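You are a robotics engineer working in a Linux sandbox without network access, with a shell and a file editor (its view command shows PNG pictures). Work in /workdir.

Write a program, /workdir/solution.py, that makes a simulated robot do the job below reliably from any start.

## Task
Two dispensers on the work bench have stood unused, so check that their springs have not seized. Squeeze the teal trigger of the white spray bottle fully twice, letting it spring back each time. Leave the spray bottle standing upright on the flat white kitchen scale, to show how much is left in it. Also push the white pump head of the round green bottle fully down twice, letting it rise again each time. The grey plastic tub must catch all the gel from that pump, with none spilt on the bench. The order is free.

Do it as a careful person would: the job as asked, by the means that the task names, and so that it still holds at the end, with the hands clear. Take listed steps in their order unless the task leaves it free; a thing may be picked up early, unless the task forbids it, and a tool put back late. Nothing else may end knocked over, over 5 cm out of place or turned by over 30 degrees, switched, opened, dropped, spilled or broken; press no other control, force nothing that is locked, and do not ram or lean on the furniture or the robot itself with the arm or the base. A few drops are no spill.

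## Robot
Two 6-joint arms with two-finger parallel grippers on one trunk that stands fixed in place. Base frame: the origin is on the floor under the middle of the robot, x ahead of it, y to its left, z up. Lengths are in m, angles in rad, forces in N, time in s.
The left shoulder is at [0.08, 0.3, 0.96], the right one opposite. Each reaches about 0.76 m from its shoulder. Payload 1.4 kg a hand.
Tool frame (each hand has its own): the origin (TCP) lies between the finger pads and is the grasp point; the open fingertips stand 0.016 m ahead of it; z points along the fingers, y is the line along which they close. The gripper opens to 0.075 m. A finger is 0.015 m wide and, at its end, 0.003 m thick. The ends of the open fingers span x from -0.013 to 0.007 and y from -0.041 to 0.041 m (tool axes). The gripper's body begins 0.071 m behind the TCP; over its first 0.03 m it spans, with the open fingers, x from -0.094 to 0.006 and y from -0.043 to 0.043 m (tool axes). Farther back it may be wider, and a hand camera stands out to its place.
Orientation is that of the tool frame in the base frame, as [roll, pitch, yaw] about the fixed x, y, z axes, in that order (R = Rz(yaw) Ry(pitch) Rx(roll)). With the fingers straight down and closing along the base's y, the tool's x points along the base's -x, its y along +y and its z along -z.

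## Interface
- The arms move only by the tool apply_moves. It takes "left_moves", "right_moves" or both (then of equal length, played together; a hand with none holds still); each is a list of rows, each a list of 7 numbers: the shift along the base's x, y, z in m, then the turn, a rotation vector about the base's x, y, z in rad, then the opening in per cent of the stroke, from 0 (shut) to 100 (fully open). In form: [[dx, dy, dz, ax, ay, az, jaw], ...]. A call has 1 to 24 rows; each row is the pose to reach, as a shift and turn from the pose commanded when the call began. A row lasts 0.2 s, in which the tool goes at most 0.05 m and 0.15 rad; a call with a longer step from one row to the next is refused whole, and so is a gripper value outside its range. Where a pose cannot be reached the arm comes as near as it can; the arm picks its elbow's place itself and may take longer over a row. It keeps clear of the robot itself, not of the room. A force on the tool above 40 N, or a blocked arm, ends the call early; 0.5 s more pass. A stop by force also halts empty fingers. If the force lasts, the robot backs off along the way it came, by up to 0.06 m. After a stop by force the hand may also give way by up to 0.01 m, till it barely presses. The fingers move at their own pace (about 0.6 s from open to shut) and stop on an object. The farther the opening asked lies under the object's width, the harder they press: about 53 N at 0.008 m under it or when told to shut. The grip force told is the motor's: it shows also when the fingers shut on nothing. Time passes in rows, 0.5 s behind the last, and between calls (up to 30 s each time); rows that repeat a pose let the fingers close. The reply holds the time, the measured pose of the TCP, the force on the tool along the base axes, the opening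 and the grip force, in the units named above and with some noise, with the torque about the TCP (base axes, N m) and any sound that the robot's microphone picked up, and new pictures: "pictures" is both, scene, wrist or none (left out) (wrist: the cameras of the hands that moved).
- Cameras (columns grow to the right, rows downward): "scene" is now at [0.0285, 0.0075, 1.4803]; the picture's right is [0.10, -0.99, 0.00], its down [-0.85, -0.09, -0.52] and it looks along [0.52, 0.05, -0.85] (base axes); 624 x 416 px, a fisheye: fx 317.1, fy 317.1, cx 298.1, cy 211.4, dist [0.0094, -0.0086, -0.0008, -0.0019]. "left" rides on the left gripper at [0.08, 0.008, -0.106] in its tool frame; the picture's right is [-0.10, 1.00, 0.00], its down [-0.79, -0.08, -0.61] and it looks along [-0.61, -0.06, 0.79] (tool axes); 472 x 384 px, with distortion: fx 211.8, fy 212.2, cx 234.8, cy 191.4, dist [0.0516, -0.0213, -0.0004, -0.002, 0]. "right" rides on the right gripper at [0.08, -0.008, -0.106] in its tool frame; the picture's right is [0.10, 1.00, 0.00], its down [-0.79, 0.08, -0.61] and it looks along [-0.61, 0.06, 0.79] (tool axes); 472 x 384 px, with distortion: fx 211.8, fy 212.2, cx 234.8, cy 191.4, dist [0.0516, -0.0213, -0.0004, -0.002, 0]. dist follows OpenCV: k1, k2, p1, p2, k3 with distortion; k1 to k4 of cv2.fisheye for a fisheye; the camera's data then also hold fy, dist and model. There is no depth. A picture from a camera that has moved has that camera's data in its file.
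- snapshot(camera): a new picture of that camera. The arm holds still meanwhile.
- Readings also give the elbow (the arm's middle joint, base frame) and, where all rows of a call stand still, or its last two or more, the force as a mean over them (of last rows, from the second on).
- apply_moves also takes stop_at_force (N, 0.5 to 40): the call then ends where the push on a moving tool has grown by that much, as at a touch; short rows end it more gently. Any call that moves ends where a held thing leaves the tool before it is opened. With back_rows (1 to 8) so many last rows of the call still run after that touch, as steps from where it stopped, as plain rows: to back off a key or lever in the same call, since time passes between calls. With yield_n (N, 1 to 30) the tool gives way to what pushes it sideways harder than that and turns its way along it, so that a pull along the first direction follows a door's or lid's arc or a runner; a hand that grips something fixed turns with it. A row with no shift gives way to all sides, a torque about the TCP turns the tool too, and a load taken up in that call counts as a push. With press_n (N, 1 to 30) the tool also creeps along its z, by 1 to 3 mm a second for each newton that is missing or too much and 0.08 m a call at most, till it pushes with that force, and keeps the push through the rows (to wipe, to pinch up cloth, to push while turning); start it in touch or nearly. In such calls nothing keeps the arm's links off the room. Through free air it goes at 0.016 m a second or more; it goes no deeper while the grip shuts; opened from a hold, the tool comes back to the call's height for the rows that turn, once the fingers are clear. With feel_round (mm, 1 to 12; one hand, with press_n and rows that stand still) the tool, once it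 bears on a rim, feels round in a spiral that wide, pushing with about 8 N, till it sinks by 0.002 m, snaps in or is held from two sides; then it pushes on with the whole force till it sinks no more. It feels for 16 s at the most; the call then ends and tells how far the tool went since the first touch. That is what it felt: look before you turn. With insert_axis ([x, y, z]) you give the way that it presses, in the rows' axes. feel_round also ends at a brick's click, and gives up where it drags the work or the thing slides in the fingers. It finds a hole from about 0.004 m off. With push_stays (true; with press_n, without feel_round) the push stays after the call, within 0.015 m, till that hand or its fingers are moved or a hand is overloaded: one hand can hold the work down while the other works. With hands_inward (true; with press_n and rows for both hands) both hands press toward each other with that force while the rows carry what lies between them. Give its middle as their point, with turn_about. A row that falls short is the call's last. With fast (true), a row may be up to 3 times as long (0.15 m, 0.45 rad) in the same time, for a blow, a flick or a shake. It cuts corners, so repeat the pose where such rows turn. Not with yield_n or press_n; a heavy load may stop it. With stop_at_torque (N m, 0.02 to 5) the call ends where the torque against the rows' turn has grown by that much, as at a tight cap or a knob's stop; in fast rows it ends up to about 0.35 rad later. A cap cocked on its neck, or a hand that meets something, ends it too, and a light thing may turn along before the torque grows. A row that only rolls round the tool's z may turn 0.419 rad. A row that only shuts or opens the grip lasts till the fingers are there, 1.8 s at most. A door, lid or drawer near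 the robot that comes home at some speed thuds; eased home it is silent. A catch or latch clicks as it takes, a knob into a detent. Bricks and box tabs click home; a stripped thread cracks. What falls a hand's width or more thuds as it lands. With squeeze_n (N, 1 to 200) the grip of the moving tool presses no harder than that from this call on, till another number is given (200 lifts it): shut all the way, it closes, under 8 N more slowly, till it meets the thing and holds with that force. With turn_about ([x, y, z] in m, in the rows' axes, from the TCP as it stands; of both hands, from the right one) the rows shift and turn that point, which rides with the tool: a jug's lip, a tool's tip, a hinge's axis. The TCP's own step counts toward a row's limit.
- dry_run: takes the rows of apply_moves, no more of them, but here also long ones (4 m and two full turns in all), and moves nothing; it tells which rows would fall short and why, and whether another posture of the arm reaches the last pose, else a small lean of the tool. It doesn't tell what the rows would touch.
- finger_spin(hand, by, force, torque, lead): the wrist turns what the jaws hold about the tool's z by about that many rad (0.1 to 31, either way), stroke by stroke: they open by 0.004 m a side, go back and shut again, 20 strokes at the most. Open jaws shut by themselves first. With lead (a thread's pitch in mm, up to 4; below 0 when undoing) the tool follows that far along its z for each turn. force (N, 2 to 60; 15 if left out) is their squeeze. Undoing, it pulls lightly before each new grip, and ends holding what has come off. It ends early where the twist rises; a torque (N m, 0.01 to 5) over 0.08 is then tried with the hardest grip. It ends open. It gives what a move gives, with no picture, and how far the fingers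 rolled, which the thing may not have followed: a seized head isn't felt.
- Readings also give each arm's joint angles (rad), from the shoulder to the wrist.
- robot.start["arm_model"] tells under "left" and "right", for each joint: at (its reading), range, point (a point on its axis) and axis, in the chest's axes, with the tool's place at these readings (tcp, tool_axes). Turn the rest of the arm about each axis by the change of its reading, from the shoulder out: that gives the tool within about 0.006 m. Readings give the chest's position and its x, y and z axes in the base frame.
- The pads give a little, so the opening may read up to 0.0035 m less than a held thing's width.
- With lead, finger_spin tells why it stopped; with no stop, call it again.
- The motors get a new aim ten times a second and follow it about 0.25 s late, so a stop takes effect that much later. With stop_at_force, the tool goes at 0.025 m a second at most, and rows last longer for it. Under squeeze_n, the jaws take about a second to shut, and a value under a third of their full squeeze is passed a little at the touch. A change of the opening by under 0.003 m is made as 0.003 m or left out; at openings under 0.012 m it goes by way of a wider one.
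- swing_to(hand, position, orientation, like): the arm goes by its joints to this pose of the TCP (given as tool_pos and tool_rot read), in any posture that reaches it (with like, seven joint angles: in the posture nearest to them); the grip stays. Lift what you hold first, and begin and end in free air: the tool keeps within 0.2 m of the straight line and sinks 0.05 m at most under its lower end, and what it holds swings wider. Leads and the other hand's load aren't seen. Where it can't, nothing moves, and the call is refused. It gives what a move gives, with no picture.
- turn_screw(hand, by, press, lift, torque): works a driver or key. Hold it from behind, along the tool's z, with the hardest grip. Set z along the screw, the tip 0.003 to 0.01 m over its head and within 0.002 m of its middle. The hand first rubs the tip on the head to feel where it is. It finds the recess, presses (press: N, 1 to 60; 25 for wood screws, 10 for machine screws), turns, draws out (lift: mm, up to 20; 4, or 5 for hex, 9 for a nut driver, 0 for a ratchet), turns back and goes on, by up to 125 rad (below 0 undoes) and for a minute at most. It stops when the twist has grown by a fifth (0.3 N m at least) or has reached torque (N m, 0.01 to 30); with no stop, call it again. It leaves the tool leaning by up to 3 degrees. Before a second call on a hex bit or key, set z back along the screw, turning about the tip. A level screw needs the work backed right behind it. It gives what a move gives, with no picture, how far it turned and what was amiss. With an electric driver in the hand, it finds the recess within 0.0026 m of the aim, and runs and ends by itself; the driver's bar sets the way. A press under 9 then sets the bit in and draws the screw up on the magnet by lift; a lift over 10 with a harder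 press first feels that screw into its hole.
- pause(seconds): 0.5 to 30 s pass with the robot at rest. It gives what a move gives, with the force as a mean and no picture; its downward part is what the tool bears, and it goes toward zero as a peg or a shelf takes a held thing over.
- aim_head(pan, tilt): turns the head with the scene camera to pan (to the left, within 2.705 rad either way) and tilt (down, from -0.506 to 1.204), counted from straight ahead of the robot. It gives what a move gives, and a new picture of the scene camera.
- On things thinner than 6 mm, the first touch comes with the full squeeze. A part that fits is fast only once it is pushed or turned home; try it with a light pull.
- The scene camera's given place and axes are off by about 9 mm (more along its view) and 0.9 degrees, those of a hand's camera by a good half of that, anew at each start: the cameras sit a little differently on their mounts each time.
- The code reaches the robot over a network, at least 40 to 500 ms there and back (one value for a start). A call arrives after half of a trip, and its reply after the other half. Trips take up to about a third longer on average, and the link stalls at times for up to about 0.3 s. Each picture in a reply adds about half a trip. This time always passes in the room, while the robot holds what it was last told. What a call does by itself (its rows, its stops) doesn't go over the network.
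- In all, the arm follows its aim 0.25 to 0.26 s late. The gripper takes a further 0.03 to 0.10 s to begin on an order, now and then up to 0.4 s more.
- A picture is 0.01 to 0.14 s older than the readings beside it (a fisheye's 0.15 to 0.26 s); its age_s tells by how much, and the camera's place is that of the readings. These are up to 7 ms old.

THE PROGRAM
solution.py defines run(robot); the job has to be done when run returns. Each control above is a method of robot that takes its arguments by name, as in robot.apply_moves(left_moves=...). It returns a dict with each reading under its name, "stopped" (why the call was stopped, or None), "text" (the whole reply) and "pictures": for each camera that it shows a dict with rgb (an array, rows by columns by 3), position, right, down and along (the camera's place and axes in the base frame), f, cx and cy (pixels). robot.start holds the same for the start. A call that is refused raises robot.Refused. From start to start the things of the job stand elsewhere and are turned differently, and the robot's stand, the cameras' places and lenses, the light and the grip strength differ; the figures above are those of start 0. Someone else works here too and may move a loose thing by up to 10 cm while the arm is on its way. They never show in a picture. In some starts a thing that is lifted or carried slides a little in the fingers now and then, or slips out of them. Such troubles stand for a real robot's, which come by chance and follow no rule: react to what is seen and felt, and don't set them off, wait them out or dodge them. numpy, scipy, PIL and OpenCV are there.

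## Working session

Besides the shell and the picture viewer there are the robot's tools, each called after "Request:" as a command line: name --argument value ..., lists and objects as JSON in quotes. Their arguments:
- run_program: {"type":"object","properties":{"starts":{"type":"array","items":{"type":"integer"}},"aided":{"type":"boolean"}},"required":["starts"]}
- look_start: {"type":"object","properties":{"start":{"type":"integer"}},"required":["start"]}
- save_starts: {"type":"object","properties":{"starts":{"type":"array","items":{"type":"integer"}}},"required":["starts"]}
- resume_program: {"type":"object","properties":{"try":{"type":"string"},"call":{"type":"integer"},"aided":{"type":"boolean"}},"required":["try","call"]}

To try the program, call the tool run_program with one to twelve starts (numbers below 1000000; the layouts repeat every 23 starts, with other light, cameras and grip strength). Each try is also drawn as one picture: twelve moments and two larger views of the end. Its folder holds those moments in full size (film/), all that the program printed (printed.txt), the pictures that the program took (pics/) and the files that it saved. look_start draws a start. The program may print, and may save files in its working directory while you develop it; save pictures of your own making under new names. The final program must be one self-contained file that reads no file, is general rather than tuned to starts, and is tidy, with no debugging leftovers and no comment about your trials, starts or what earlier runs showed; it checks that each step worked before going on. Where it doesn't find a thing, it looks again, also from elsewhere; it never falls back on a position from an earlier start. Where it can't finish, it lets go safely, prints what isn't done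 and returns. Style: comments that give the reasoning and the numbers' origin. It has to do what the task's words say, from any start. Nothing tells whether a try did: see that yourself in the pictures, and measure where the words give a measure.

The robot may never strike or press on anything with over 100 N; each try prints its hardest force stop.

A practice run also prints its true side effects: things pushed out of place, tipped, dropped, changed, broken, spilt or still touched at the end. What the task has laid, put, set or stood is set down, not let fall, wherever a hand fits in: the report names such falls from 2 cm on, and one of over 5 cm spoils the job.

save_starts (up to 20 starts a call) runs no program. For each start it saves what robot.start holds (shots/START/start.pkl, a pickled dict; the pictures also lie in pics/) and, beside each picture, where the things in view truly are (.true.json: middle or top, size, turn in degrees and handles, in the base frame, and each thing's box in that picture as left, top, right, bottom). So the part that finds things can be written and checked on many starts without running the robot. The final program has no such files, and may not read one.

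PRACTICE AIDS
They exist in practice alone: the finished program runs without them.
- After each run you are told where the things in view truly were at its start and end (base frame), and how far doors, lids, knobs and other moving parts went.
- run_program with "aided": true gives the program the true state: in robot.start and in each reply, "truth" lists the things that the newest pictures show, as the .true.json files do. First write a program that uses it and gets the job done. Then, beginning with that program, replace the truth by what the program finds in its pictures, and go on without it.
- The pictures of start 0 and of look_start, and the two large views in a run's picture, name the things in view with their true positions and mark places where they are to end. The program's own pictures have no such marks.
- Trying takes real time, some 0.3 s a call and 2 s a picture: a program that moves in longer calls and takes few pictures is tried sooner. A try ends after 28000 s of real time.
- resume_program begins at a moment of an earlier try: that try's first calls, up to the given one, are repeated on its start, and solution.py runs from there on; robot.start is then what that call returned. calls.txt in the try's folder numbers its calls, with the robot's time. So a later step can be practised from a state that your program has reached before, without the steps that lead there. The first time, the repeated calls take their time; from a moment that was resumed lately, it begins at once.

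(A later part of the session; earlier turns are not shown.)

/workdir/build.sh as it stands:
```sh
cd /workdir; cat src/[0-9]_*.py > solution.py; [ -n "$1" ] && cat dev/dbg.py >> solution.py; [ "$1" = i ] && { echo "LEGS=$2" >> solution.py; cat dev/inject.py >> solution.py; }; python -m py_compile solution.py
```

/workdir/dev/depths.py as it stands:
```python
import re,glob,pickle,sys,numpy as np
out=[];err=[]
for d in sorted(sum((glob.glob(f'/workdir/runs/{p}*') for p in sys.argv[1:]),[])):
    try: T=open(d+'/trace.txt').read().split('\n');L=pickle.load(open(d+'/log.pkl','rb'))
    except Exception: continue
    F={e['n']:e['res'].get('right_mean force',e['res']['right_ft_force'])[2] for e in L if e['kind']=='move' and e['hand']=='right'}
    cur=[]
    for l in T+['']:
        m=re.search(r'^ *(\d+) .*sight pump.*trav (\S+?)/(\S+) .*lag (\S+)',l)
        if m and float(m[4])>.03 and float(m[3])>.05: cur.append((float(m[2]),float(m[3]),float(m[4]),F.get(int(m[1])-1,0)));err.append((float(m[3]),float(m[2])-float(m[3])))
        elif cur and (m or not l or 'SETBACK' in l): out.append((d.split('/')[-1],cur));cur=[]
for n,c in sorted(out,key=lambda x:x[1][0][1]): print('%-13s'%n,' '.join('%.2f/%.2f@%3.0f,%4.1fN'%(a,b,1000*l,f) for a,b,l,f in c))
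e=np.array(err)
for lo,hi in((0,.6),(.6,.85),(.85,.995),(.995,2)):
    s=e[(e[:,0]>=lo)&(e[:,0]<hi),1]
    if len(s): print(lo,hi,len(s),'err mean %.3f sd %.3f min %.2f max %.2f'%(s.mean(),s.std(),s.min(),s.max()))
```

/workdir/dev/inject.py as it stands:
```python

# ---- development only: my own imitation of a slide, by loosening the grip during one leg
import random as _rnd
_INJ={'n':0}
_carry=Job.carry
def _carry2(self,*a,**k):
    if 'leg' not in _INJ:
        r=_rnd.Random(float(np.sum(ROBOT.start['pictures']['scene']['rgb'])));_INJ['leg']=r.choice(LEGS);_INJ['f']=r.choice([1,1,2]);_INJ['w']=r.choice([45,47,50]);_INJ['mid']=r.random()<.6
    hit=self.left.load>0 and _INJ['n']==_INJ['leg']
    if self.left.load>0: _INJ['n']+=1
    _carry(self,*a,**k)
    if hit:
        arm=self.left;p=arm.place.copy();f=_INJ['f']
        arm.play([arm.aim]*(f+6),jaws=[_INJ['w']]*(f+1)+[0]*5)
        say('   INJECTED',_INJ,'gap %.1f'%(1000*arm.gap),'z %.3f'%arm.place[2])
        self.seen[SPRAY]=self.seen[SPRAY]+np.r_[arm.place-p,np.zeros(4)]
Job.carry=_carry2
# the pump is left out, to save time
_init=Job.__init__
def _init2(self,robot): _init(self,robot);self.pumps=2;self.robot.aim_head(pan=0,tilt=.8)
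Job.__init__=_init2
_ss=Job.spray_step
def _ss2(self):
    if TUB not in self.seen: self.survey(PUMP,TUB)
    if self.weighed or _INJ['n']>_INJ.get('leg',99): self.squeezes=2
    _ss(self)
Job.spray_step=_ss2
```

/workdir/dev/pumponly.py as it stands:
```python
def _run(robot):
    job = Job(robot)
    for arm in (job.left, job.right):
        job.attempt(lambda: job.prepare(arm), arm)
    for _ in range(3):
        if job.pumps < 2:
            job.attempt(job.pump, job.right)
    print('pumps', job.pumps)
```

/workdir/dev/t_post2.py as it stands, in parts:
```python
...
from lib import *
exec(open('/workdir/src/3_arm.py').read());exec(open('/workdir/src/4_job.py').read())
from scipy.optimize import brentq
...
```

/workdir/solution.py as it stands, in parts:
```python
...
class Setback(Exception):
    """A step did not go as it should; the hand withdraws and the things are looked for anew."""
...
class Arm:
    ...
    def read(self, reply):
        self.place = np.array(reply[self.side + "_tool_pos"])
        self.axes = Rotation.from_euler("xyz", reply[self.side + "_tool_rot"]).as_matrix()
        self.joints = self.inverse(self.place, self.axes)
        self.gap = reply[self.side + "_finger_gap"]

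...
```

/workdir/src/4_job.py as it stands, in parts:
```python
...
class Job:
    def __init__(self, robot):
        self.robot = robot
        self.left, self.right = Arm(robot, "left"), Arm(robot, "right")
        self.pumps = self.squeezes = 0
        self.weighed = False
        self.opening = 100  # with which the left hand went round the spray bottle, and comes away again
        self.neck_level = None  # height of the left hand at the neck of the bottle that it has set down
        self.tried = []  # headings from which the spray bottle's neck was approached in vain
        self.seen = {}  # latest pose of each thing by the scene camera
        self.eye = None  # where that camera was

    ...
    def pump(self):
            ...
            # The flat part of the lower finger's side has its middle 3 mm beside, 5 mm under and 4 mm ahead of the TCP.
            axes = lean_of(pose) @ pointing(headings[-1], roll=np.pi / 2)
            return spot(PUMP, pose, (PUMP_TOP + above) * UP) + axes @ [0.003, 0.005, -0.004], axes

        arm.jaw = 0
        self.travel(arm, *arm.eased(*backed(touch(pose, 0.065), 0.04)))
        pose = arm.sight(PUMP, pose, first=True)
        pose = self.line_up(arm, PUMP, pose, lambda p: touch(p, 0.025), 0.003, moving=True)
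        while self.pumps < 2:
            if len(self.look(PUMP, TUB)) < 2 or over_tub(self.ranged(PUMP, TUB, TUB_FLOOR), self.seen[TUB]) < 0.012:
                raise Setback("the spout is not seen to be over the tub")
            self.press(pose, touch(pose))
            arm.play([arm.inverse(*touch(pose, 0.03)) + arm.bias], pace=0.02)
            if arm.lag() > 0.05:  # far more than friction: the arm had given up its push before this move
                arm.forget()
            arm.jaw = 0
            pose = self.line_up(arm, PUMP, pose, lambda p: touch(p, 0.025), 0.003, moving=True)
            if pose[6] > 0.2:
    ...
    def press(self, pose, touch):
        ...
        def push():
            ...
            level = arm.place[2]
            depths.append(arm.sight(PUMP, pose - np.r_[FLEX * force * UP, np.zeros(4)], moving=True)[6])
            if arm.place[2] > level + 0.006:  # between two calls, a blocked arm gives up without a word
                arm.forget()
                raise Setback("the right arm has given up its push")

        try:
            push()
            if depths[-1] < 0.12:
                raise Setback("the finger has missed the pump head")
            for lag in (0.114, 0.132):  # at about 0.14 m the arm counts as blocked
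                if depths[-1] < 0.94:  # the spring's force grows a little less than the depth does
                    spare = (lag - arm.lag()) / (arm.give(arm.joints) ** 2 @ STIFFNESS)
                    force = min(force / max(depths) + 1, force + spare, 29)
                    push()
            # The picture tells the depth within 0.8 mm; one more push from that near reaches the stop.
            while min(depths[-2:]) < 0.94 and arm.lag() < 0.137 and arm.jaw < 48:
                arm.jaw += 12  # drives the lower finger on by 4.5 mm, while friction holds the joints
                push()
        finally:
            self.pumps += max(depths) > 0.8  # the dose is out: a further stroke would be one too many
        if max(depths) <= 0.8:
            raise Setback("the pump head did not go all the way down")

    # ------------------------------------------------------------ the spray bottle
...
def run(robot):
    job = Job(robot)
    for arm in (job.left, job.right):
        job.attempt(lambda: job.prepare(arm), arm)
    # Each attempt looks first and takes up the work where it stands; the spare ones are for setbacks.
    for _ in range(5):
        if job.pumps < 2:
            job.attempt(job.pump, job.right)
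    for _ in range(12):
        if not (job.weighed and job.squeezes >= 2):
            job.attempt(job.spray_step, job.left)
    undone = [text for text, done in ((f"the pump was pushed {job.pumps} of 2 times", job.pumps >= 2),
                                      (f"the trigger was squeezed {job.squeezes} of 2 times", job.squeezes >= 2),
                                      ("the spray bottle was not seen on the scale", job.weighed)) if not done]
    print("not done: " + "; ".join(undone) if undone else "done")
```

Request:
run_program --starts '[480,481,471,1,231,19,96,57,69,85,43,106]' --aided true

```text
start 480: the program ran to its end; ended at 68 s after 50 calls; force stops 0; side effects: none; picture: runs/052_start480/film.png
truly, at the start (base frame, m): spray bottle trigger middle [0.476, 0.036, 1.085], turned to -0.0 degrees (shut 0.0, open 20.0); spray bottle middle [0.469, 0.072, 0.995], turned 102.0 degrees; kitchen scale pan top [0.548, 0.26, 0.878], turned -90.0 degrees; stain gel pump middle [0.592, -0.15, 1.038], slid to -0.0 (shut 0.0, open 0.013); kitchen scale middle [0.53, 0.26, 0.869], turned -90.0 degrees; drip tub middle [0.57, -0.2, 0.91], turned 90.0 degrees; sponge middle [0.7, 0.32, 0.876]; stain gel pump bottle middle [0.57, -0.15, 0.934], turned 90.0 degrees; face cloth middle [0.53, 0.679, 0.863], its own corners [[0.621, 0.572, 0.863], [0.638, 0.768, 0.863], [0.442, 0.783, 0.863], [0.422, 0.59, 0.864]], 100% lying open; enamel bowl middle [0.82, 0.23, 0.888], turned 90.0 degrees; docket pad middle [0.72, -0.42, 0.864], turned -90.0 degrees; soap end middle [0.76, 0.06, 0.863], turned 110.0 degrees; dosing cup middle [0.82, 0.4, 0.898], turned -90.0 degrees
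truly, at the end (base frame, m): spray bottle trigger middle [0.476, 0.036, 1.085], turned to -0.0 degrees (shut 0.0, open 20.0); spray bottle middle [0.469, 0.072, 0.995], turned 102.0 degrees; kitchen scale pan top [0.548, 0.26, 0.878], turned -90.0 degrees; stain gel pump middle [0.592, -0.15, 1.038], slid to -0.0 (shut 0.0, open 0.013); kitchen scale tare button middle [0.444, 0.205, 0.879], slid to -0.0 (shut 0.0, open 0.002); kitchen scale middle [0.53, 0.26, 0.869], turned -90.0 degrees; stain gel pump bottle middle [0.57, -0.15, 0.934], turned 90.0 degrees; drip tub middle [0.57, -0.2, 0.91], turned 90.0 degrees; sponge middle [0.7, 0.32, 0.876]
truly, parts that move: spray bottle trigger turns from 0 (shut) to 20 (open) degrees: -0 at the start, -0 to -0 on the way, -0 at the end; stain gel pump slides from 0 (shut) to 13 (open) mm: -0 at the start, -0 to 13 on the way, -0 at the end; kitchen scale tare button slides from 0 (shut) to 2 (open) mm: -0 at the start, -0 to -0 on the way, -0 at the end; bobble remover switch turns from 0 (shut) to 50 (open) degrees: -0 at the start, -0 to -0 on the way, -0 at the end
pumps 2

start 481: the program ran to its end; ended at 57 s after 46 calls; force stops 0; side effects: none; picture: runs/052_start481/film.png
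truly, at the start (base frame, m): spray bottle middle [0.551, 0.112, 0.995], turned 176.0 degrees; kitchen scale pan top [0.548, 0.26, 0.878], turned -90.0 degrees; stain gel pump middle [0.592, -0.15, 1.038], slid to -0.0 (shut 0.0, open 0.013); kitchen scale middle [0.53, 0.26, 0.869], turned -90.0 degrees; drip tub middle [0.57, -0.2, 0.91], turned 90.0 degrees; sponge middle [0.7, 0.32, 0.876]; stain gel pump bottle middle [0.57, -0.15, 0.934], turned 90.0 degrees; face cloth middle [0.53, 0.679, 0.863], its own corners [[0.621, 0.572, 0.863], [0.638, 0.768, 0.863], [0.442, 0.783, 0.863], [0.422, 0.59, 0.864]], 100% lying open; enamel bowl middle [0.82, 0.23, 0.888], turned 90.0 degrees; docket pad middle [0.72, -0.42, 0.864], turned -90.0 degrees; dosing cup middle [0.82, 0.4, 0.898], turned -90.0 degrees; soap end middle [0.76, 0.06, 0.863], turned 110.0 degrees
truly, at the end (base frame, m): spray bottle trigger middle [0.588, 0.109, 1.085], turned to -0.0 degrees (shut 0.0, open 20.0); spray bottle middle [0.551, 0.112, 0.995], turned 176.0 degrees; kitchen scale pan top [0.548, 0.26, 0.878], turned -90.0 degrees; stain gel pump middle [0.592, -0.15, 1.038], slid to -0.0 (shut 0.0, open 0.013); kitchen scale tare button middle [0.444, 0.205, 0.879], slid to -0.0 (shut 0.0, open 0.002); kitchen scale middle [0.53, 0.26, 0.869], turned -90.0 degrees; stain gel pump bottle middle [0.57, -0.15, 0.934], turned 90.0 degrees; drip tub middle [0.57, -0.2, 0.91], turned 90.0 degrees; sponge middle [0.7, 0.32, 0.876]
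truly, parts that move: stain gel pump slides from 0 (shut) to 13 (open) mm: -0 at the start, -0 to 13 on the way, -0 at the end; spray bottle trigger turns from 0 (shut) to 20 (open) degrees: -0 at the start, -0 to -0 on the way, -0 at the end; kitchen scale tare button slides from 0 (shut) to 2 (open) mm: -0 at the start, -0 to -0 on the way, -0 at the end; bobble remover switch turns from 0 (shut) to 50 (open) degrees: -0 at the start, -0 to -0 on the way, -0 at the end
pumps 2

start 471: the program ran to its end; ended at 99 s after 59 calls; force stops 0; side effects: none; picture: runs/052_start471/film.png
truly, at the start (base frame, m): spray bottle trigger middle [0.485, 0.066, 1.085], turned to -0.0 degrees (shut 0.0, open 20.0); spray bottle middle [0.483, 0.103, 0.995], turned 92.0 degrees; kitchen scale pan top [0.598, 0.26, 0.878], turned -90.0 degrees; stain gel pump middle [0.642, -0.15, 1.038], slid to -0.0 (shut 0.0, open 0.013); kitchen scale middle [0.58, 0.26, 0.869], turned -90.0 degrees; drip tub middle [0.62, -0.2, 0.91], turned 90.0 degrees; stain gel pump bottle middle [0.62, -0.15, 0.934], turned 90.0 degrees; sponge middle [0.75, 0.32, 0.876]; face cloth middle [0.58, 0.679, 0.863], its own corners [[0.671, 0.572, 0.863], [0.688, 0.768, 0.863], [0.492, 0.783, 0.863], [0.472, 0.59, 0.864]], 100% lying open
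truly, at the end (base frame, m): spray bottle trigger middle [0.485, 0.066, 1.085], turned to -0.0 degrees (shut 0.0, open 20.0); spray bottle middle [0.483, 0.103, 0.995], turned 92.0 degrees; kitchen scale pan top [0.598, 0.26, 0.878], turned -90.0 degrees; stain gel pump middle [0.642, -0.15, 1.038], slid to -0.0 (shut 0.0, open 0.013); kitchen scale tare button middle [0.494, 0.205, 0.879], slid to -0.0 (shut 0.0, open 0.002); kitchen scale middle [0.58, 0.26, 0.869], turned -90.0 degrees; stain gel pump bottle middle [0.62, -0.15, 0.934], turned 90.0 degrees; drip tub middle [0.62, -0.2, 0.91], turned 90.0 degrees
truly, parts that move: spray bottle trigger turns from 0 (shut) to 20 (open) degrees: -0 at the start, -0 to -0 on the way, -0 at the end; stain gel pump slides from 0 (shut) to 13 (open) mm: -0 at the start, -0 to 12.9 on the way, -0 at the end; kitchen scale tare button slides from 0 (shut) to 2 (open) mm: -0 at the start, -0 to -0 on the way, -0 at the end; bobble remover switch turns from 0 (shut) to 50 (open) degrees: -0 at the start, -0 to -0 on the way, -0 at the end
pumps 2

start 1: the program ran to its end; ended at 71 s after 57 calls; force stops 0; side effects: none; picture: runs/052_start1/film.png
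truly, at the start (base frame, m): spray bottle middle [0.511, 0.033, 0.995], turned 171.0 degrees; kitchen scale pan top [0.598, 0.26, 0.878], turned -90.0 degrees; stain gel pump middle [0.642, -0.15, 1.038], slid to -0.0 (shut 0.0, open 0.013); kitchen scale middle [0.58, 0.26, 0.869], turned -90.0 degrees; drip tub middle [0.62, -0.2, 0.91], turned 90.0 degrees; stain gel pump bottle middle [0.62, -0.15, 0.934], turned 90.0 degrees; sponge middle [0.75, 0.32, 0.876]; soap end middle [0.78, 0.13, 0.867], turned 60.0 degrees; face cloth middle [0.58, 0.679, 0.863], its own corners [[0.671, 0.572, 0.863], [0.688, 0.768, 0.863], [0.492, 0.783, 0.863], [0.472, 0.59, 0.864]], 100% lying open
truly, at the end (base frame, m): spray bottle trigger middle [0.548, 0.027, 1.085], turned to -0.0 degrees (shut 0.0, open 20.0); spray bottle middle [0.511, 0.033, 0.995], turned 171.0 degrees; kitchen scale pan top [0.598, 0.26, 0.878], turned -90.0 degrees; stain gel pump middle [0.641, -0.151, 1.038], slid to -0.0 (shut 0.0, open 0.013); kitchen scale tare button middle [0.494, 0.205, 0.879], slid to -0.0 (shut 0.0, open 0.002); kitchen scale middle [0.58, 0.26, 0.869], turned -90.0 degrees; drip tub middle [0.62, -0.2, 0.91], turned 90.0 degrees; stain gel pump bottle middle [0.619, -0.15, 0.934], turned 90.0 degrees
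truly, parts that move: stain gel pump slides from 0 (shut) to 13 (open) mm: -0 at the start, -0 to 13 on the way, -0 at the end; spray bottle trigger turns from 0 (shut) to 20 (open) degrees: -0 at the start, -0 to -0 on the way, -0 at the end; kitchen scale tare button slides from 0 (shut) to 2 (open) mm: -0 at the start, -0 to -0 on the way, -0 at the end; bobble remover switch turns from 0 (shut) to 50 (open) degrees: -0 at the start, -0 to -0 on the way, -0 at the end
pumps 2

start 231: the program ran to its end; ended at 84 s after 68 calls; force stops 0; side effects: none; picture: runs/052_start231/film.png
truly, at the start (base frame, m): spray bottle middle [0.511, 0.033, 0.995], turned 171.0 degrees; kitchen scale pan top [0.598, 0.26, 0.878], turned -90.0 degrees; stain gel pump middle [0.642, -0.15, 1.038], slid to -0.0 (shut 0.0, open 0.013); kitchen scale middle [0.58, 0.26, 0.869], turned -90.0 degrees; drip tub middle [0.62, -0.2, 0.91], turned 90.0 degrees; stain gel pump bottle middle [0.62, -0.15, 0.934], turned 90.0 degrees; sponge middle [0.75, 0.32, 0.876]; soap end middle [0.78, 0.13, 0.867], turned 60.0 degrees; face cloth middle [0.58, 0.679, 0.863], its own corners [[0.671, 0.572, 0.863], [0.688, 0.768, 0.863], [0.492, 0.783, 0.863], [0.472, 0.59, 0.864]], 100% lying open
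truly, at the end (base frame, m): spray bottle trigger middle [0.548, 0.027, 1.085], turned to -0.0 degrees (shut 0.0, open 20.0); spray bottle middle [0.511, 0.033, 0.995], turned 171.0 degrees; kitchen scale pan top [0.598, 0.26, 0.878], turned -90.0 degrees; stain gel pump middle [0.64, -0.151, 1.038], slid to -0.0 (shut 0.0, open 0.013); kitchen scale tare button middle [0.494, 0.205, 0.879], slid to -0.0 (shut 0.0, open 0.002); drip tub middle [0.62, -0.2, 0.91], turned 90.0 degrees; stain gel pump bottle middle [0.619, -0.15, 0.934], turned 90.0 degrees; kitchen scale middle [0.58, 0.26, 0.869], turned -90.0 degrees
truly, parts that move: stain gel pump slides from 0 (shut) to 13 (open) mm: -0 at the start, -0 to 12.8 on the way, -0 at the end; spray bottle trigger turns from 0 (shut) to 20 (open) degrees: -0 at the start, -0 to -0 on the way, -0 at the end; kitchen scale tare button slides from 0 (shut) to 2 (open) mm: -0 at the start, -0 to -0 on the way, -0 at the end; bobble remover switch turns from 0 (shut) to 50 (open) degrees: -0 at the start, -0 to -0 on the way, -0 at the end
setback: the right arm was stopped: stopped in row 2 (right hand): the arm was blocked (hand on something outside); the commanded pose is now the measured one
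setback: the right arm was stopped: stopped in row 3 (right hand): the arm was blocked (hand on something outside); the commanded pose is now the measured one
pumps 2

start 19: the program ran to its end; ended at 74 s after 53 calls; force stops 0; side effects: none; picture: runs/052_start19/film.png
truly, at the start (base frame, m): spray bottle trigger middle [0.635, 0.103, 1.085], turned to -0.0 degrees (shut 0.0, open 20.0); spray bottle middle [0.612, 0.131, 0.995], turned 129.0 degrees; stain gel pump middle [0.592, -0.1, 1.038], slid to -0.0 (shut 0.0, open 0.013); kitchen scale tare button middle [0.444, 0.255, 0.879], slid to -0.0 (shut 0.0, open 0.002); kitchen scale middle [0.53, 0.31, 0.869], turned -90.0 degrees; drip tub middle [0.57, -0.15, 0.91], turned 90.0 degrees; sponge middle [0.7, 0.37, 0.876]; stain gel pump bottle middle [0.57, -0.1, 0.934], turned 90.0 degrees; docket pad middle [0.72, -0.37, 0.864], turned -90.0 degrees; enamel bowl middle [0.82, 0.28, 0.888], turned 90.0 degrees; dosing cup middle [0.82, 0.45, 0.898], turned -90.0 degrees
truly, at the end (base frame, m): spray bottle trigger middle [0.635, 0.103, 1.085], turned to -0.0 degrees (shut 0.0, open 20.0); spray bottle middle [0.612, 0.131, 0.995], turned 129.0 degrees; kitchen scale pan top [0.548, 0.31, 0.878], turned -90.0 degrees; stain gel pump middle [0.592, -0.1, 1.038], slid to -0.0 (shut 0.0, open 0.013); kitchen scale tare button middle [0.444, 0.255, 0.879], slid to -0.0 (shut 0.0, open 0.002); kitchen scale middle [0.53, 0.31, 0.869], turned -90.0 degrees; drip tub middle [0.57, -0.15, 0.91], turned 90.0 degrees; stain gel pump bottle middle [0.57, -0.1, 0.934], turned 90.0 degrees; sponge middle [0.7, 0.37, 0.876]
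truly, parts that move: spray bottle trigger turns from 0 (shut) to 20 (open) degrees: -0 at the start, -0 to -0 on the way, -0 at the end; stain gel pump slides from 0 (shut) to 13 (open) mm: -0 at the start, -0 to 13 on the way, -0 at the end; kitchen scale tare button slides from 0 (shut) to 2 (open) mm: -0 at the start, -0 to -0 on the way, -0 at the end; bobble remover switch turns from 0 (shut) to 50 (open) degrees: -0 at the start, -0 to -0 on the way, -0 at the end
pumps 2

start 96: the program ran to its end; ended at 82 s after 51 calls; force stops 0; side effects: none; picture: runs/052_start96/film.png
truly, at the start (base frame, m): spray bottle trigger middle [0.552, 0.019, 1.085], turned to -0.0 degrees (shut 0.0, open 20.0); spray bottle middle [0.532, 0.05, 0.995], turned 123.0 degrees; kitchen scale pan top [0.598, 0.21, 0.878], turned -90.0 degrees; stain gel pump middle [0.642, -0.2, 1.038], slid to -0.0 (shut 0.0, open 0.013); kitchen scale tare button middle [0.494, 0.155, 0.879], slid to -0.0 (shut 0.0, open 0.002); kitchen scale middle [0.58, 0.21, 0.869], turned -90.0 degrees; drip tub middle [0.62, -0.25, 0.91], turned 90.0 degrees; stain gel pump bottle middle [0.62, -0.2, 0.934], turned 90.0 degrees; sponge middle [0.75, 0.27, 0.876]; face cloth middle [0.58, 0.629, 0.863], its own corners [[0.671, 0.522, 0.863], [0.688, 0.718, 0.863], [0.492, 0.733, 0.863], [0.472, 0.54, 0.864]], 100% lying open; soap end middle [0.78, 0.08, 0.867], turned 60.0 degrees
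truly, at the end (base frame, m): spray bottle trigger middle [0.552, 0.019, 1.085], turned to -0.0 degrees (shut 0.0, open 20.0); spray bottle middle [0.532, 0.05, 0.995], turned 123.0 degrees; kitchen scale pan top [0.598, 0.21, 0.878], turned -90.0 degrees; stain gel pump middle [0.642, -0.2, 1.038], slid to -0.0 (shut 0.0, open 0.013); kitchen scale tare button middle [0.494, 0.155, 0.879], slid to -0.0 (shut 0.0, open 0.002); kitchen scale middle [0.58, 0.21, 0.869], turned -90.0 degrees; stain gel pump bottle middle [0.62, -0.2, 0.934], turned 90.0 degrees; drip tub middle [0.62, -0.25, 0.91], turned 90.0 degrees
truly, parts that move: spray bottle trigger turns from 0 (shut) to 20 (open) degrees: -0 at the start, -0 to -0 on the way, -0 at the end; stain gel pump slides from 0 (shut) to 13 (open) mm: -0 at the start, -0 to 13 on the way, -0 at the end; kitchen scale tare button slides from 0 (shut) to 2 (open) mm: -0 at the start, -0 to -0 on the way, -0 at the end; bobble remover switch turns from 0 (shut) to 50 (open) degrees: -0 at the start, -0 to -0 on the way, -0 at the end
pumps 2

start 57: the program ran to its end; ended at 67 s after 51 calls; force stops 0; side effects: none; picture: runs/052_start57/film.png
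truly, at the start (base frame, m): spray bottle trigger middle [0.485, 0.066, 1.085], turned to -0.0 degrees (shut 0.0, open 20.0); spray bottle middle [0.483, 0.103, 0.995], turned 92.0 degrees; kitchen scale pan top [0.598, 0.26, 0.878], turned -90.0 degrees; stain gel pump middle [0.642, -0.15, 1.038], slid to -0.0 (shut 0.0, open 0.013); kitchen scale middle [0.58, 0.26, 0.869], turned -90.0 degrees; drip tub middle [0.62, -0.2, 0.91], turned 90.0 degrees; stain gel pump bottle middle [0.62, -0.15, 0.934], turned 90.0 degrees; sponge middle [0.75, 0.32, 0.876]; face cloth middle [0.58, 0.679, 0.863], its own corners [[0.671, 0.572, 0.863], [0.688, 0.768, 0.863], [0.492, 0.783, 0.863], [0.472, 0.59, 0.864]], 100% lying open
truly, at the end (base frame, m): spray bottle trigger middle [0.485, 0.066, 1.085], turned to -0.0 degrees (shut 0.0, open 20.0); spray bottle middle [0.483, 0.103, 0.995], turned 92.0 degrees; kitchen scale pan top [0.598, 0.26, 0.878], turned -90.0 degrees; stain gel pump middle [0.642, -0.15, 1.038], slid to -0.0 (shut 0.0, open 0.013); kitchen scale tare button middle [0.494, 0.205, 0.879], slid to -0.0 (shut 0.0, open 0.002); kitchen scale middle [0.58, 0.26, 0.869], turned -90.0 degrees; stain gel pump bottle middle [0.62, -0.15, 0.934], turned 90.0 degrees; drip tub middle [0.62, -0.2, 0.91], turned 90.0 degrees
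truly, parts that move: spray bottle trigger turns from 0 (shut) to 20 (open) degrees: -0 at the start, -0 to -0 on the way, -0 at the end; stain gel pump slides from 0 (shut) to 13 (open) mm: -0 at the start, -0 to 13 on the way, -0 at the end; kitchen scale tare button slides from 0 (shut) to 2 (open) mm: -0 at the start, -0 to -0 on the way, -0 at the end; bobble remover switch turns from 0 (shut) to 50 (open) degrees: -0 at the start, -0 to -0 on the way, -0 at the end
pumps 2

start 69: the program ran to its end; ended at 63 s after 52 calls; force stops 0; side effects: none; picture: runs/052_start69/film.png
truly, at the start (base frame, m): spray bottle trigger middle [0.504, 0.043, 1.085], turned to -0.0 degrees (shut 0.0, open 20.0); spray bottle middle [0.532, 0.066, 0.995], turned 39.0 degrees; kitchen scale pan top [0.548, 0.26, 0.878], turned -90.0 degrees; stain gel pump middle [0.592, -0.15, 1.038], slid to -0.0 (shut 0.0, open 0.013); kitchen scale tare button middle [0.444, 0.205, 0.879], slid to -0.0 (shut 0.0, open 0.002); kitchen scale middle [0.53, 0.26, 0.869], turned -90.0 degrees; drip tub middle [0.57, -0.2, 0.91], turned 90.0 degrees; sponge middle [0.7, 0.32, 0.876]; stain gel pump bottle middle [0.57, -0.15, 0.934], turned 90.0 degrees; soap end middle [0.73, 0.13, 0.867], turned 60.0 degrees; face cloth middle [0.53, 0.679, 0.863], its own corners [[0.621, 0.572, 0.863], [0.638, 0.768, 0.863], [0.442, 0.783, 0.863], [0.422, 0.59, 0.864]], 100% lying open; enamel bowl middle [0.82, 0.23, 0.888], turned 90.0 degrees; docket pad middle [0.72, -0.42, 0.864], turned -90.0 degrees; dosing cup middle [0.82, 0.4, 0.898], turned -90.0 degrees; soap end middle [0.76, 0.06, 0.863], turned 110.0 degrees
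truly, at the end (base frame, m): spray bottle trigger middle [0.504, 0.043, 1.085], turned to -0.0 degrees (shut 0.0, open 20.0); spray bottle middle [0.532, 0.066, 0.995], turned 39.0 degrees; kitchen scale pan top [0.548, 0.26, 0.878], turned -90.0 degrees; stain gel pump middle [0.592, -0.15, 1.038], slid to -0.0 (shut 0.0, open 0.013); kitchen scale tare button middle [0.444, 0.205, 0.879], slid to -0.0 (shut 0.0, open 0.002); kitchen scale middle [0.53, 0.26, 0.869], turned -90.0 degrees; stain gel pump bottle middle [0.57, -0.15, 0.934], turned 90.0 degrees; drip tub middle [0.57, -0.2, 0.91], turned 90.0 degrees; sponge middle [0.7, 0.32, 0.876]
truly, parts that move: spray bottle trigger turns from 0 (shut) to 20 (open) degrees: -0 at the start, -0 to -0 on the way, -0 at the end; stain gel pump slides from 0 (shut) to 13 (open) mm: -0 at the start, -0 to 13 on the way, -0 at the end; kitchen scale tare button slides from 0 (shut) to 2 (open) mm: -0 at the start, -0 to -0 on the way, -0 at the end; bobble remover switch turns from 0 (shut) to 50 (open) degrees: -0 at the start, -0 to -0 on the way, -0 at the end
pumps 2

start 85: the program ran to its end; ended at 65 s after 43 calls; force stops 0; side effects: none; picture: runs/052_start85/film.png
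truly, at the start (base frame, m): spray bottle trigger middle [0.518, 0.175, 1.085], turned to -0.0 degrees (shut 0.0, open 20.0); spray bottle middle [0.534, 0.142, 0.995], turned -64.0 degrees; kitchen scale pan top [0.498, 0.31, 0.878], turned -90.0 degrees; stain gel pump middle [0.542, -0.1, 1.038], slid to -0.0 (shut 0.0, open 0.013); kitchen scale tare button middle [0.394, 0.255, 0.879], slid to -0.0 (shut 0.0, open 0.002); drip tub middle [0.52, -0.15, 0.91], turned 90.0 degrees; kitchen scale middle [0.48, 0.31, 0.869], turned -90.0 degrees; stain gel pump bottle middle [0.52, -0.1, 0.934], turned 90.0 degrees; docket pad middle [0.67, -0.37, 0.864], turned -90.0 degrees; sponge middle [0.65, 0.37, 0.876]; knitted wool mat middle [0.828, -0.178, 0.863], its own corners [[0.919, -0.275, 0.863], [0.911, -0.078, 0.863], [0.742, -0.083, 0.863], [0.75, -0.28, 0.863]], 100% lying open; soap end middle [0.71, 0.11, 0.863], turned 110.0 degrees; bobble remover middle [0.79, -0.02, 0.914], turned -90.0 degrees
truly, at the end (base frame, m): spray bottle trigger middle [0.518, 0.175, 1.085], turned to -0.0 degrees (shut 0.0, open 20.0); spray bottle middle [0.534, 0.142, 0.995], turned -64.0 degrees; kitchen scale pan top [0.498, 0.31, 0.878], turned -90.0 degrees; stain gel pump middle [0.542, -0.1, 1.038], slid to -0.0 (shut 0.0, open 0.013); kitchen scale tare button middle [0.394, 0.255, 0.879], slid to -0.0 (shut 0.0, open 0.002); kitchen scale middle [0.48, 0.31, 0.869], turned -90.0 degrees; drip tub middle [0.52, -0.15, 0.91], turned 90.0 degrees; stain gel pump bottle middle [0.52, -0.1, 0.934], turned 90.0 degrees; sponge middle [0.65, 0.37, 0.876]; docket pad middle [0.67, -0.37, 0.864], turned -90.0 degrees; rubber stamp middle [0.67, -0.51, 0.899], turned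 -90.0 degrees; soap end middle [0.68, 0.18, 0.867], turned 60.0 degrees
truly, parts that move: spray bottle trigger turns from 0 (shut) to 20 (open) degrees: -0 at the start, -0 to -0 on the way, -0 at the end; stain gel pump slides from 0 (shut) to 13 (open) mm: -0 at the start, -0 to 13 on the way, -0 at the end; kitchen scale tare button slides from 0 (shut) to 2 (open) mm: -0 at the start, -0 to -0 on the way, -0 at the end; bobble remover switch turns from 0 (shut) to 50 (open) degrees: -0 at the start, -0 to -0 on the way, -0 at the end
pumps 2

start 43: the program ran to its end; ended at 58 s after 44 calls; force stops 0; side effects: none; picture: runs/052_start43/film.png
truly, at the start (base frame, m): spray bottle trigger middle [0.476, 0.036, 1.085], turned to -0.0 degrees (shut 0.0, open 20.0); spray bottle middle [0.469, 0.072, 0.995], turned 102.0 degrees; kitchen scale pan top [0.548, 0.26, 0.878], turned -90.0 degrees; stain gel pump middle [0.592, -0.15, 1.038], slid to -0.0 (shut 0.0, open 0.013); kitchen scale middle [0.53, 0.26, 0.869], turned -90.0 degrees; drip tub middle [0.57, -0.2, 0.91], turned 90.0 degrees; sponge middle [0.7, 0.32, 0.876]; stain gel pump bottle middle [0.57, -0.15, 0.934], turned 90.0 degrees; face cloth middle [0.53, 0.679, 0.863], its own corners [[0.621, 0.572, 0.863], [0.638, 0.768, 0.863], [0.442, 0.783, 0.863], [0.422, 0.59, 0.864]], 100% lying open; enamel bowl middle [0.82, 0.23, 0.888], turned 90.0 degrees; docket pad middle [0.72, -0.42, 0.864], turned -90.0 degrees; dosing cup middle [0.82, 0.4, 0.898], turned -90.0 degrees; soap end middle [0.76, 0.06, 0.863], turned 110.0 degrees
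truly, at the end (base frame, m): spray bottle trigger middle [0.476, 0.036, 1.085], turned to -0.0 degrees (shut 0.0, open 20.0); spray bottle middle [0.469, 0.072, 0.995], turned 102.0 degrees; kitchen scale pan top [0.548, 0.26, 0.878], turned -90.0 degrees; stain gel pump middle [0.592, -0.15, 1.038], slid to -0.0 (shut 0.0, open 0.013); kitchen scale tare button middle [0.444, 0.205, 0.879], slid to -0.0 (shut 0.0, open 0.002); kitchen scale middle [0.53, 0.26, 0.869], turned -90.0 degrees; stain gel pump bottle middle [0.57, -0.15, 0.934], turned 90.0 degrees; drip tub middle [0.57, -0.2, 0.91], turned 90.0 degrees; sponge middle [0.7, 0.32, 0.876]
truly, parts that move: spray bottle trigger turns from 0 (shut) to 20 (open) degrees: -0 at the start, -0 to -0 on the way, -0 at the end; stain gel pump slides from 0 (shut) to 13 (open) mm: -0 at the start, -0 to 13 on the way, -0 at the end; kitchen scale tare button slides from 0 (shut) to 2 (open) mm: -0 at the start, -0 to -0 on the way, -0 at the end; bobble remover switch turns from 0 (shut) to 50 (open) degrees: -0 at the start, -0 to -0 on the way, -0 at the end
pumps 2

start 106: the program ran to its end; ended at 65 s after 44 calls; force stops 0; side effects: none; picture: runs/052_start106/film.png
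truly, at the start (base frame, m): spray bottle trigger middle [0.505, 0.064, 1.085], turned to -0.0 degrees (shut 0.0, open 20.0); spray bottle middle [0.498, 0.1, 0.995], turned 101.0 degrees; kitchen scale pan top [0.498, 0.26, 0.878], turned -90.0 degrees; stain gel pump middle [0.542, -0.15, 1.038], slid to -0.0 (shut 0.0, open 0.013); drip tub middle [0.52, -0.2, 0.91], turned 90.0 degrees; kitchen scale middle [0.48, 0.26, 0.869], turned -90.0 degrees; stain gel pump bottle middle [0.52, -0.15, 0.934], turned 90.0 degrees; sponge middle [0.65, 0.32, 0.876]; rubber stamp middle [0.67, -0.56, 0.899], turned -90.0 degrees; face cloth middle [0.48, 0.679, 0.863], its own corners [[0.571, 0.572, 0.863], [0.588, 0.768, 0.863], [0.392, 0.783, 0.863], [0.372, 0.59, 0.864]], 100% lying open; button blank middle [0.795, -0.436, 0.868], turned 90.0 degrees; button blank middle [0.79, -0.47, 0.868], turned 90.0 degrees; button blank dish middle [0.81, -0.44, 0.867], turned -90.0 degrees; knitted wool mat middle [0.828, -0.228, 0.863], its own corners [[0.919, -0.325, 0.863], [0.911, -0.128, 0.863], [0.742, -0.133, 0.863], [0.75, -0.33, 0.863]], 100% lying open
truly, at the end (base frame, m): spray bottle trigger middle [0.505, 0.064, 1.085], turned to -0.0 degrees (shut 0.0, open 20.0); spray bottle middle [0.498, 0.1, 0.995], turned 101.0 degrees; kitchen scale pan top [0.498, 0.26, 0.878], turned -90.0 degrees; stain gel pump middle [0.542, -0.15, 1.038], slid to -0.0 (shut 0.0, open 0.013); kitchen scale tare button middle [0.394, 0.205, 0.879], slid to -0.0 (shut 0.0, open 0.002); kitchen scale middle [0.48, 0.26, 0.869], turned -90.0 degrees; stain gel pump bottle middle [0.52, -0.15, 0.934], turned 90.0 degrees; drip tub middle [0.52, -0.2, 0.91], turned 90.0 degrees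; sponge middle [0.65, 0.32, 0.876]; docket pad middle [0.67, -0.42, 0.864], turned -90.0 degrees
truly, parts that move: spray bottle trigger turns from 0 (shut) to 20 (open) degrees: -0 at the start, -0 to -0 on the way, -0 at the end; stain gel pump slides from 0 (shut) to 13 (open) mm: -0 at the start, -0 to 13 on the way, -0 at the end; kitchen scale tare button slides from 0 (shut) to 2 (open) mm: -0 at the start, -0 to -0 on the way, -0 at the end; bobble remover switch turns from 0 (shut) to 50 (open) degrees: -0 at the start, -0 to -0 on the way, -0 at the end
pumps 2
```

```bash
cd /workdir && sh build.sh && python dev/depths.py 052 | cut -c1-200; grep -h -A0 "SETBACK\|forget" runs/052_start231/trace.txt | cut -c1-160; python dev/blocks.py | grep "^052" | head -30
```

```text
052_start231  0.28/0.28@ 45, 8.8N 0.82/0.83@104,23.2N 0.86/0.88@112,24.2N 0.89/0.92@116,25.2N 0.92/0.95@119,26.2N 0.96/0.98@123,27.0N
052_start231  0.29/0.29@ 48, 9.5N 0.79/0.80@104,22.2N 0.89/0.92@115,24.5N 0.93/0.95@119,25.6N 0.93/0.96@123,26.7N 0.95/0.98@126,27.0N
052_start1    0.35/0.35@ 46, 9.2N 0.86/0.86@105,22.8N 0.91/0.92@115,25.3N 1.06/1.00@118,26.1N 0.98/1.00@122,26.3N
052_start1    0.34/0.35@ 48, 9.7N 0.81/0.82@105,23.0N 0.93/0.95@115,25.2N 1.04/1.00@119,26.5N 0.98/1.00@123,26.5N
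052_start19   0.39/0.37@ 56,11.7N 0.84/0.84@111,23.4N 0.94/0.95@127,26.6N 0.99/1.00@130,27.2N
052_start471  0.37/0.38@ 62,11.5N 0.76/0.77@113,20.4N 0.87/0.89@128,23.1N 0.93/0.96@132,24.5N 0.94/0.98@136,24.6N 0.98/0.99@139,25.1N
052_start69   0.40/0.40@ 53,12.1N 0.92/0.95@108,24.8N 0.96/1.00@117,27.1N 0.99/1.00@119,27.7N
052_start96   0.39/0.40@ 61,11.4N 0.88/0.91@112,21.4N 0.97/1.00@129,25.4N 0.99/1.00@134,25.9N
052_start85   0.40/0.41@ 44,11.6N 0.97/1.00@ 98,26.6N 0.97/1.00@101,27.3N
052_start19   0.45/0.43@ 63,12.8N 0.85/0.85@111,23.3N 0.94/0.96@126,26.6N 0.98/1.00@130,27.3N
052_start471  0.43/0.43@ 71,13.0N 0.75/0.76@114,20.8N 0.87/0.89@128,22.8N 0.94/0.97@132,24.4N 0.91/0.95@136,24.8N 0.94/0.99@138,25.3N
052_start69   0.42/0.44@ 48,10.9N 0.93/0.95@108,25.8N 0.95/0.98@113,26.5N 0.95/1.00@116,26.8N
052_start85   0.44/0.45@ 47,12.8N 0.98/1.00@100,26.9N 0.97/1.00@102,26.9N
052_start106  0.45/0.47@ 45,12.4N 0.96/1.00@ 98,25.9N 0.97/1.00@102,27.1N
052_start106  0.46/0.48@ 50,13.1N 0.96/1.00@101,26.6N 0.95/1.00@105,28.0N
052_start57   0.48/0.49@ 61,11.2N 0.91/0.93@114,20.8N 0.98/1.00@128,23.5N 0.97/1.00@133,24.8N
052_start96   0.49/0.49@ 68,13.0N 0.87/0.88@114,22.1N 0.98/1.00@129,24.8N 0.97/1.00@133,26.0N
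052_start57   0.53/0.55@ 69,12.9N 0.93/0.95@114,20.7N 0.97/1.00@126,22.9N 0.97/1.00@130,23.9N
052_start481  0.68/0.68@ 49,11.0N 0.99/1.00@ 79,17.7N 0.99/1.00@ 84,18.7N
052_start481  0.71/0.71@ 54,12.0N 0.99/1.00@ 80,18.1N 0.99/1.00@ 85,19.3N
052_start43   0.70/0.72@ 56,11.3N 0.99/1.00@ 86,17.5N 0.98/1.00@ 91,19.0N
052_start480  0.71/0.72@ 53,11.6N 0.99/1.00@ 82,17.8N 0.99/1.00@ 87,18.5N
052_start480  0.77/0.78@ 58,12.9N 0.98/1.00@ 81,17.3N 0.97/1.00@ 86,18.8N
052_start43   0.78/0.79@ 60,12.2N 0.99/1.00@ 82,17.3N 0.98/1.00@ 87,17.9N
0 0.6 18 err mean -0.006 sd 0.012 min -0.02 max 0.02
0.6 0.85 12 err mean -0.008 sd 0.006 min -0.02 max 0.00
0.85 0.995 29 err mean -0.023 sd 0.011 min -0.05 max 0.00
0.995 2 37 err mean -0.019 sd 0.020 min -0.05 max 0.06
  0   0.0   forget left
  0   0.0   forget right
--
 36  43.1   forget right
 36  43.1 SETBACK in pump the right arm was stopped: stopped in row 2 (right hand): the arm was blocked (hand on something outside); the commanded pose is now t
 40  51.0   forget right
--
 64  76.2   forget right
 64  76.2 SETBACK in pump the right arm was stopped: stopped in row 3 (right hand): the arm was blocked (hand on something outside); the commanded pose is now t
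 68  84.0   forget right
052_start471 31 lag 0.139 rot 0.325 [-0.001  0.18   0.098  0.144 -0.002 -0.1  ] F 25.3  36.0
052_start1 33 lag 0.123 rot 0.312 [ 0.006  0.178  0.1    0.095  0.053 -0.067] F 26.3  24.0
052_start471 50 lag 0.139 rot 0.329 [ 0.001  0.174  0.106  0.15   0.005 -0.104] F 25.1  36.0
052_start471 29 lag 0.136 rot 0.319 [-0.     0.174  0.093  0.165 -0.001 -0.116] F 24.8  24.0
052_start471 48 lag 0.137 rot 0.323 [ 0.001  0.174  0.103  0.139  0.006 -0.095] F 24.6  24.0
052_start57 42 lag 0.134 rot 0.303 [ 0.001  0.173  0.086  0.165 -0.03  -0.124] F 24.8  12.0
052_start57 40 lag 0.129 rot 0.300 [ 0.001  0.173  0.077  0.148 -0.028 -0.101] F 23.5  0.0
052_start57 27 lag 0.130 rot 0.279 [ 0.003  0.172  0.073  0.164 -0.014 -0.133] F 23.9  12.0
052_start1 48 lag 0.124 rot 0.313 [ 0.003  0.17   0.108  0.119  0.056 -0.091] F 26.5  24.0
052_start471 25 lag 0.129 rot 0.311 [-0.     0.17   0.085  0.141  0.001 -0.087] F 22.8  0.0
052_start1 31 lag 0.119 rot 0.311 [ 0.006  0.17   0.085  0.155  0.051 -0.105] F 26.1  12.0
052_start471 27 lag 0.133 rot 0.320 [-0.     0.17   0.092  0.16  -0.003 -0.105] F 24.4  12.0
052_start96 43 lag 0.132 rot 0.297 [ 0.001  0.169  0.089  0.183 -0.01  -0.147] F 25.9  12.0
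052_start231 36 lag 0.121 rot 0.300 [-0.009  0.153  0.107  0.206  0.048 -0.17 ] F 27.9 48.0
052_start231 64 lag 0.102 rot 0.277 [ 0.002  0.124  0.145 -0.022  0.072  0.02 ] F 28.4 48.0
```

```bash
cd /workdir && python - <<'E'
p='src/4_job.py';s=open(p).read()
def rep(a,b):
    global s
    assert s.count(a)==1,a
    s=s.replace(a,b)
rep('''        self.pumps = self.squeezes = 0
''','''        self.strokes = []  # of the pump: how deep each went, as a share of its travel
        self.squeezes = 0
''')
rep("        while self.pumps < 2:\n","        while len(self.strokes) < 2:\n")
rep('''        try:
            push()
            if depths[-1] < 0.12:
                raise Setback("the finger has missed the pump head")
            for lag''','''        push()
        if depths[-1] < 0.12:
            raise Setback("the finger has missed the pump head")
        try:
            for lag''')
rep('''        finally:
            self.pumps += max(depths) > 0.8  # the dose is out: a further stroke would be one too many
        if max(depths) <= 0.8:
            raise Setback("the pump head did not go all the way down")
''','''        except Setback as setback:  # the push is over, but it may have gone deep enough
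            print("setback:", setback)
        if max(depths) < 0.8:
            raise Setback("the pump head did not go all the way down")
        self.strokes.append(max(depths))  # the dose is out: a further stroke would be one too many
''')
rep("        if job.pumps < 2:\n","        if len(job.strokes) < 2:\n")
rep('''    undone = [text for text, done in ((f"the pump was pushed {job.pumps} of 2 times", job.pumps >= 2),''',
'''    pumps = sum(depth > 0.92 for depth in job.strokes)  # at the stop, the picture tells 0.93 or more
    undone = [text for text, done in ((f"the pump went fully down {pumps} of 2 times", pumps >= 2),''')
open(p,'w').write(s)
p='dev/pumponly.py';s=open(p).read()
s=s.replace("job.pumps < 2","len(job.strokes) < 2").replace("print('pumps', job.pumps)","print('strokes', np.round(job.strokes,2))");open(p,'w').write(s)
E
grep -n "pumps" src/*.py; cat src/[0-9]_*.py dev/dbg.py dev/pumponly.py > solution.py && python -m py_compile solution.py && sed -n 192,265p src/4_job.py
```

```text
src/4_job.py:488:    pumps = sum(depth > 0.92 for depth in job.strokes)  # at the stop, the picture tells 0.93 or more
src/4_job.py:489:    undone = [text for text, done in ((f"the pump went fully down {pumps} of 2 times", pumps >= 2),
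    # ------------------------------------------------------------ the pump

    def pump(self):
        """Presses the head with the side of the shut fingers, from the right.

        Fingers that point down would fold the weak wrist; lying level and turned well across the
        forearm they load it least, and their camera sees the stem.
        """
        arm = self.right
        pose, _ = self.survey(PUMP, TUB)
        top = spot(PUMP, pose, PUMP_TOP * UP)
        # The last heading is the stiffest; the joint room that is kept covers the errors of the readings.
        headings = [h for h in np.radians(np.arange(-20, 100)) if arm.room(top, pointing(h, roll=np.pi / 2)) > 0.11]
        if not headings:
            raise Setback("the pump is out of reach")

        def touch(pose, above=0.0):
            # The flat part of the lower finger's side has its middle 3 mm beside, 5 mm under and 4 mm ahead of the TCP.
            axes = lean_of(pose) @ pointing(headings[-1], roll=np.pi / 2)
            return spot(PUMP, pose, (PUMP_TOP + above) * UP) + axes @ [0.003, 0.005, -0.004], axes

        arm.jaw = 0
        self.travel(arm, *arm.eased(*backed(touch(pose, 0.065), 0.04)))
        pose = arm.sight(PUMP, pose, first=True)
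        pose = self.line_up(arm, PUMP, pose, lambda p: touch(p, 0.025), 0.003, moving=True)
        while len(self.strokes) < 2:
            if len(self.look(PUMP, TUB)) < 2 or over_tub(self.ranged(PUMP, TUB, TUB_FLOOR), self.seen[TUB]) < 0.012:
                raise Setback("the spout is not seen to be over the tub")
            self.press(pose, touch(pose))
            arm.play([arm.inverse(*touch(pose, 0.03)) + arm.bias], pace=0.02)
            if arm.lag() > 0.05:  # far more than friction: the arm had given up its push before this move
                arm.forget()
            arm.jaw = 0
            pose = self.line_up(arm, PUMP, pose, lambda p: touch(p, 0.025), 0.003, moving=True)
            if pose[6] > 0.2:
                self.robot.pause(seconds=3)
                if arm.sight(PUMP, pose, moving=True)[6] > 0.2:
                    raise Setback("the pump head does not rise again")

    def press(self, pose, touch):
        """One stroke, in stages, watching the stem and pushing no harder than it takes."""
        arm, force, depths = self.right, 12, [0.0]

        def push():
            goal = arm.inverse(touch[0] - (0.013 * min(force / 20, 1) + 0.0003 * force) * UP, touch[1])
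            arm.play([goal + arm.bias - force * arm.give(goal)] * 3, pace=0.02)
            level = arm.place[2]
            depths.append(arm.sight(PUMP, pose - np.r_[FLEX * force * UP, np.zeros(4)], moving=True)[6])
            if arm.place[2] > level + 0.006:  # between two calls, a blocked arm gives up without a word
                arm.forget()
                raise Setback("the right arm has given up its push")

        push()
        if depths[-1] < 0.12:
            raise Setback("the finger has missed the pump head")
        try:
            for lag in (0.114, 0.132):  # at about 0.14 m the arm counts as blocked
                if depths[-1] < 0.94:  # the spring's force grows a little less than the depth does
                    spare = (lag - arm.lag()) / (arm.give(arm.joints) ** 2 @ STIFFNESS)
                    force = min(force / max(depths) + 1, force + spare, 29)
                    push()
            # The picture tells the depth within 0.8 mm; one more push from that near reaches the stop.
            while min(depths[-2:]) < 0.94 and arm.lag() < 0.137 and arm.jaw < 48:
                arm.jaw += 12  # drives the lower finger on by 4.5 mm, while friction holds the joints
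                push()
        except Setback as setback:  # the push is over, but it may have gone deep enough
            print("setback:", setback)
        if max(depths) < 0.8:
            raise Setback("the pump head did not go all the way down")
        self.strokes.append(max(depths))  # the dose is out: a further stroke would be one too many

    # ------------------------------------------------------------ the spray bottle

    def spray_step(self):
```

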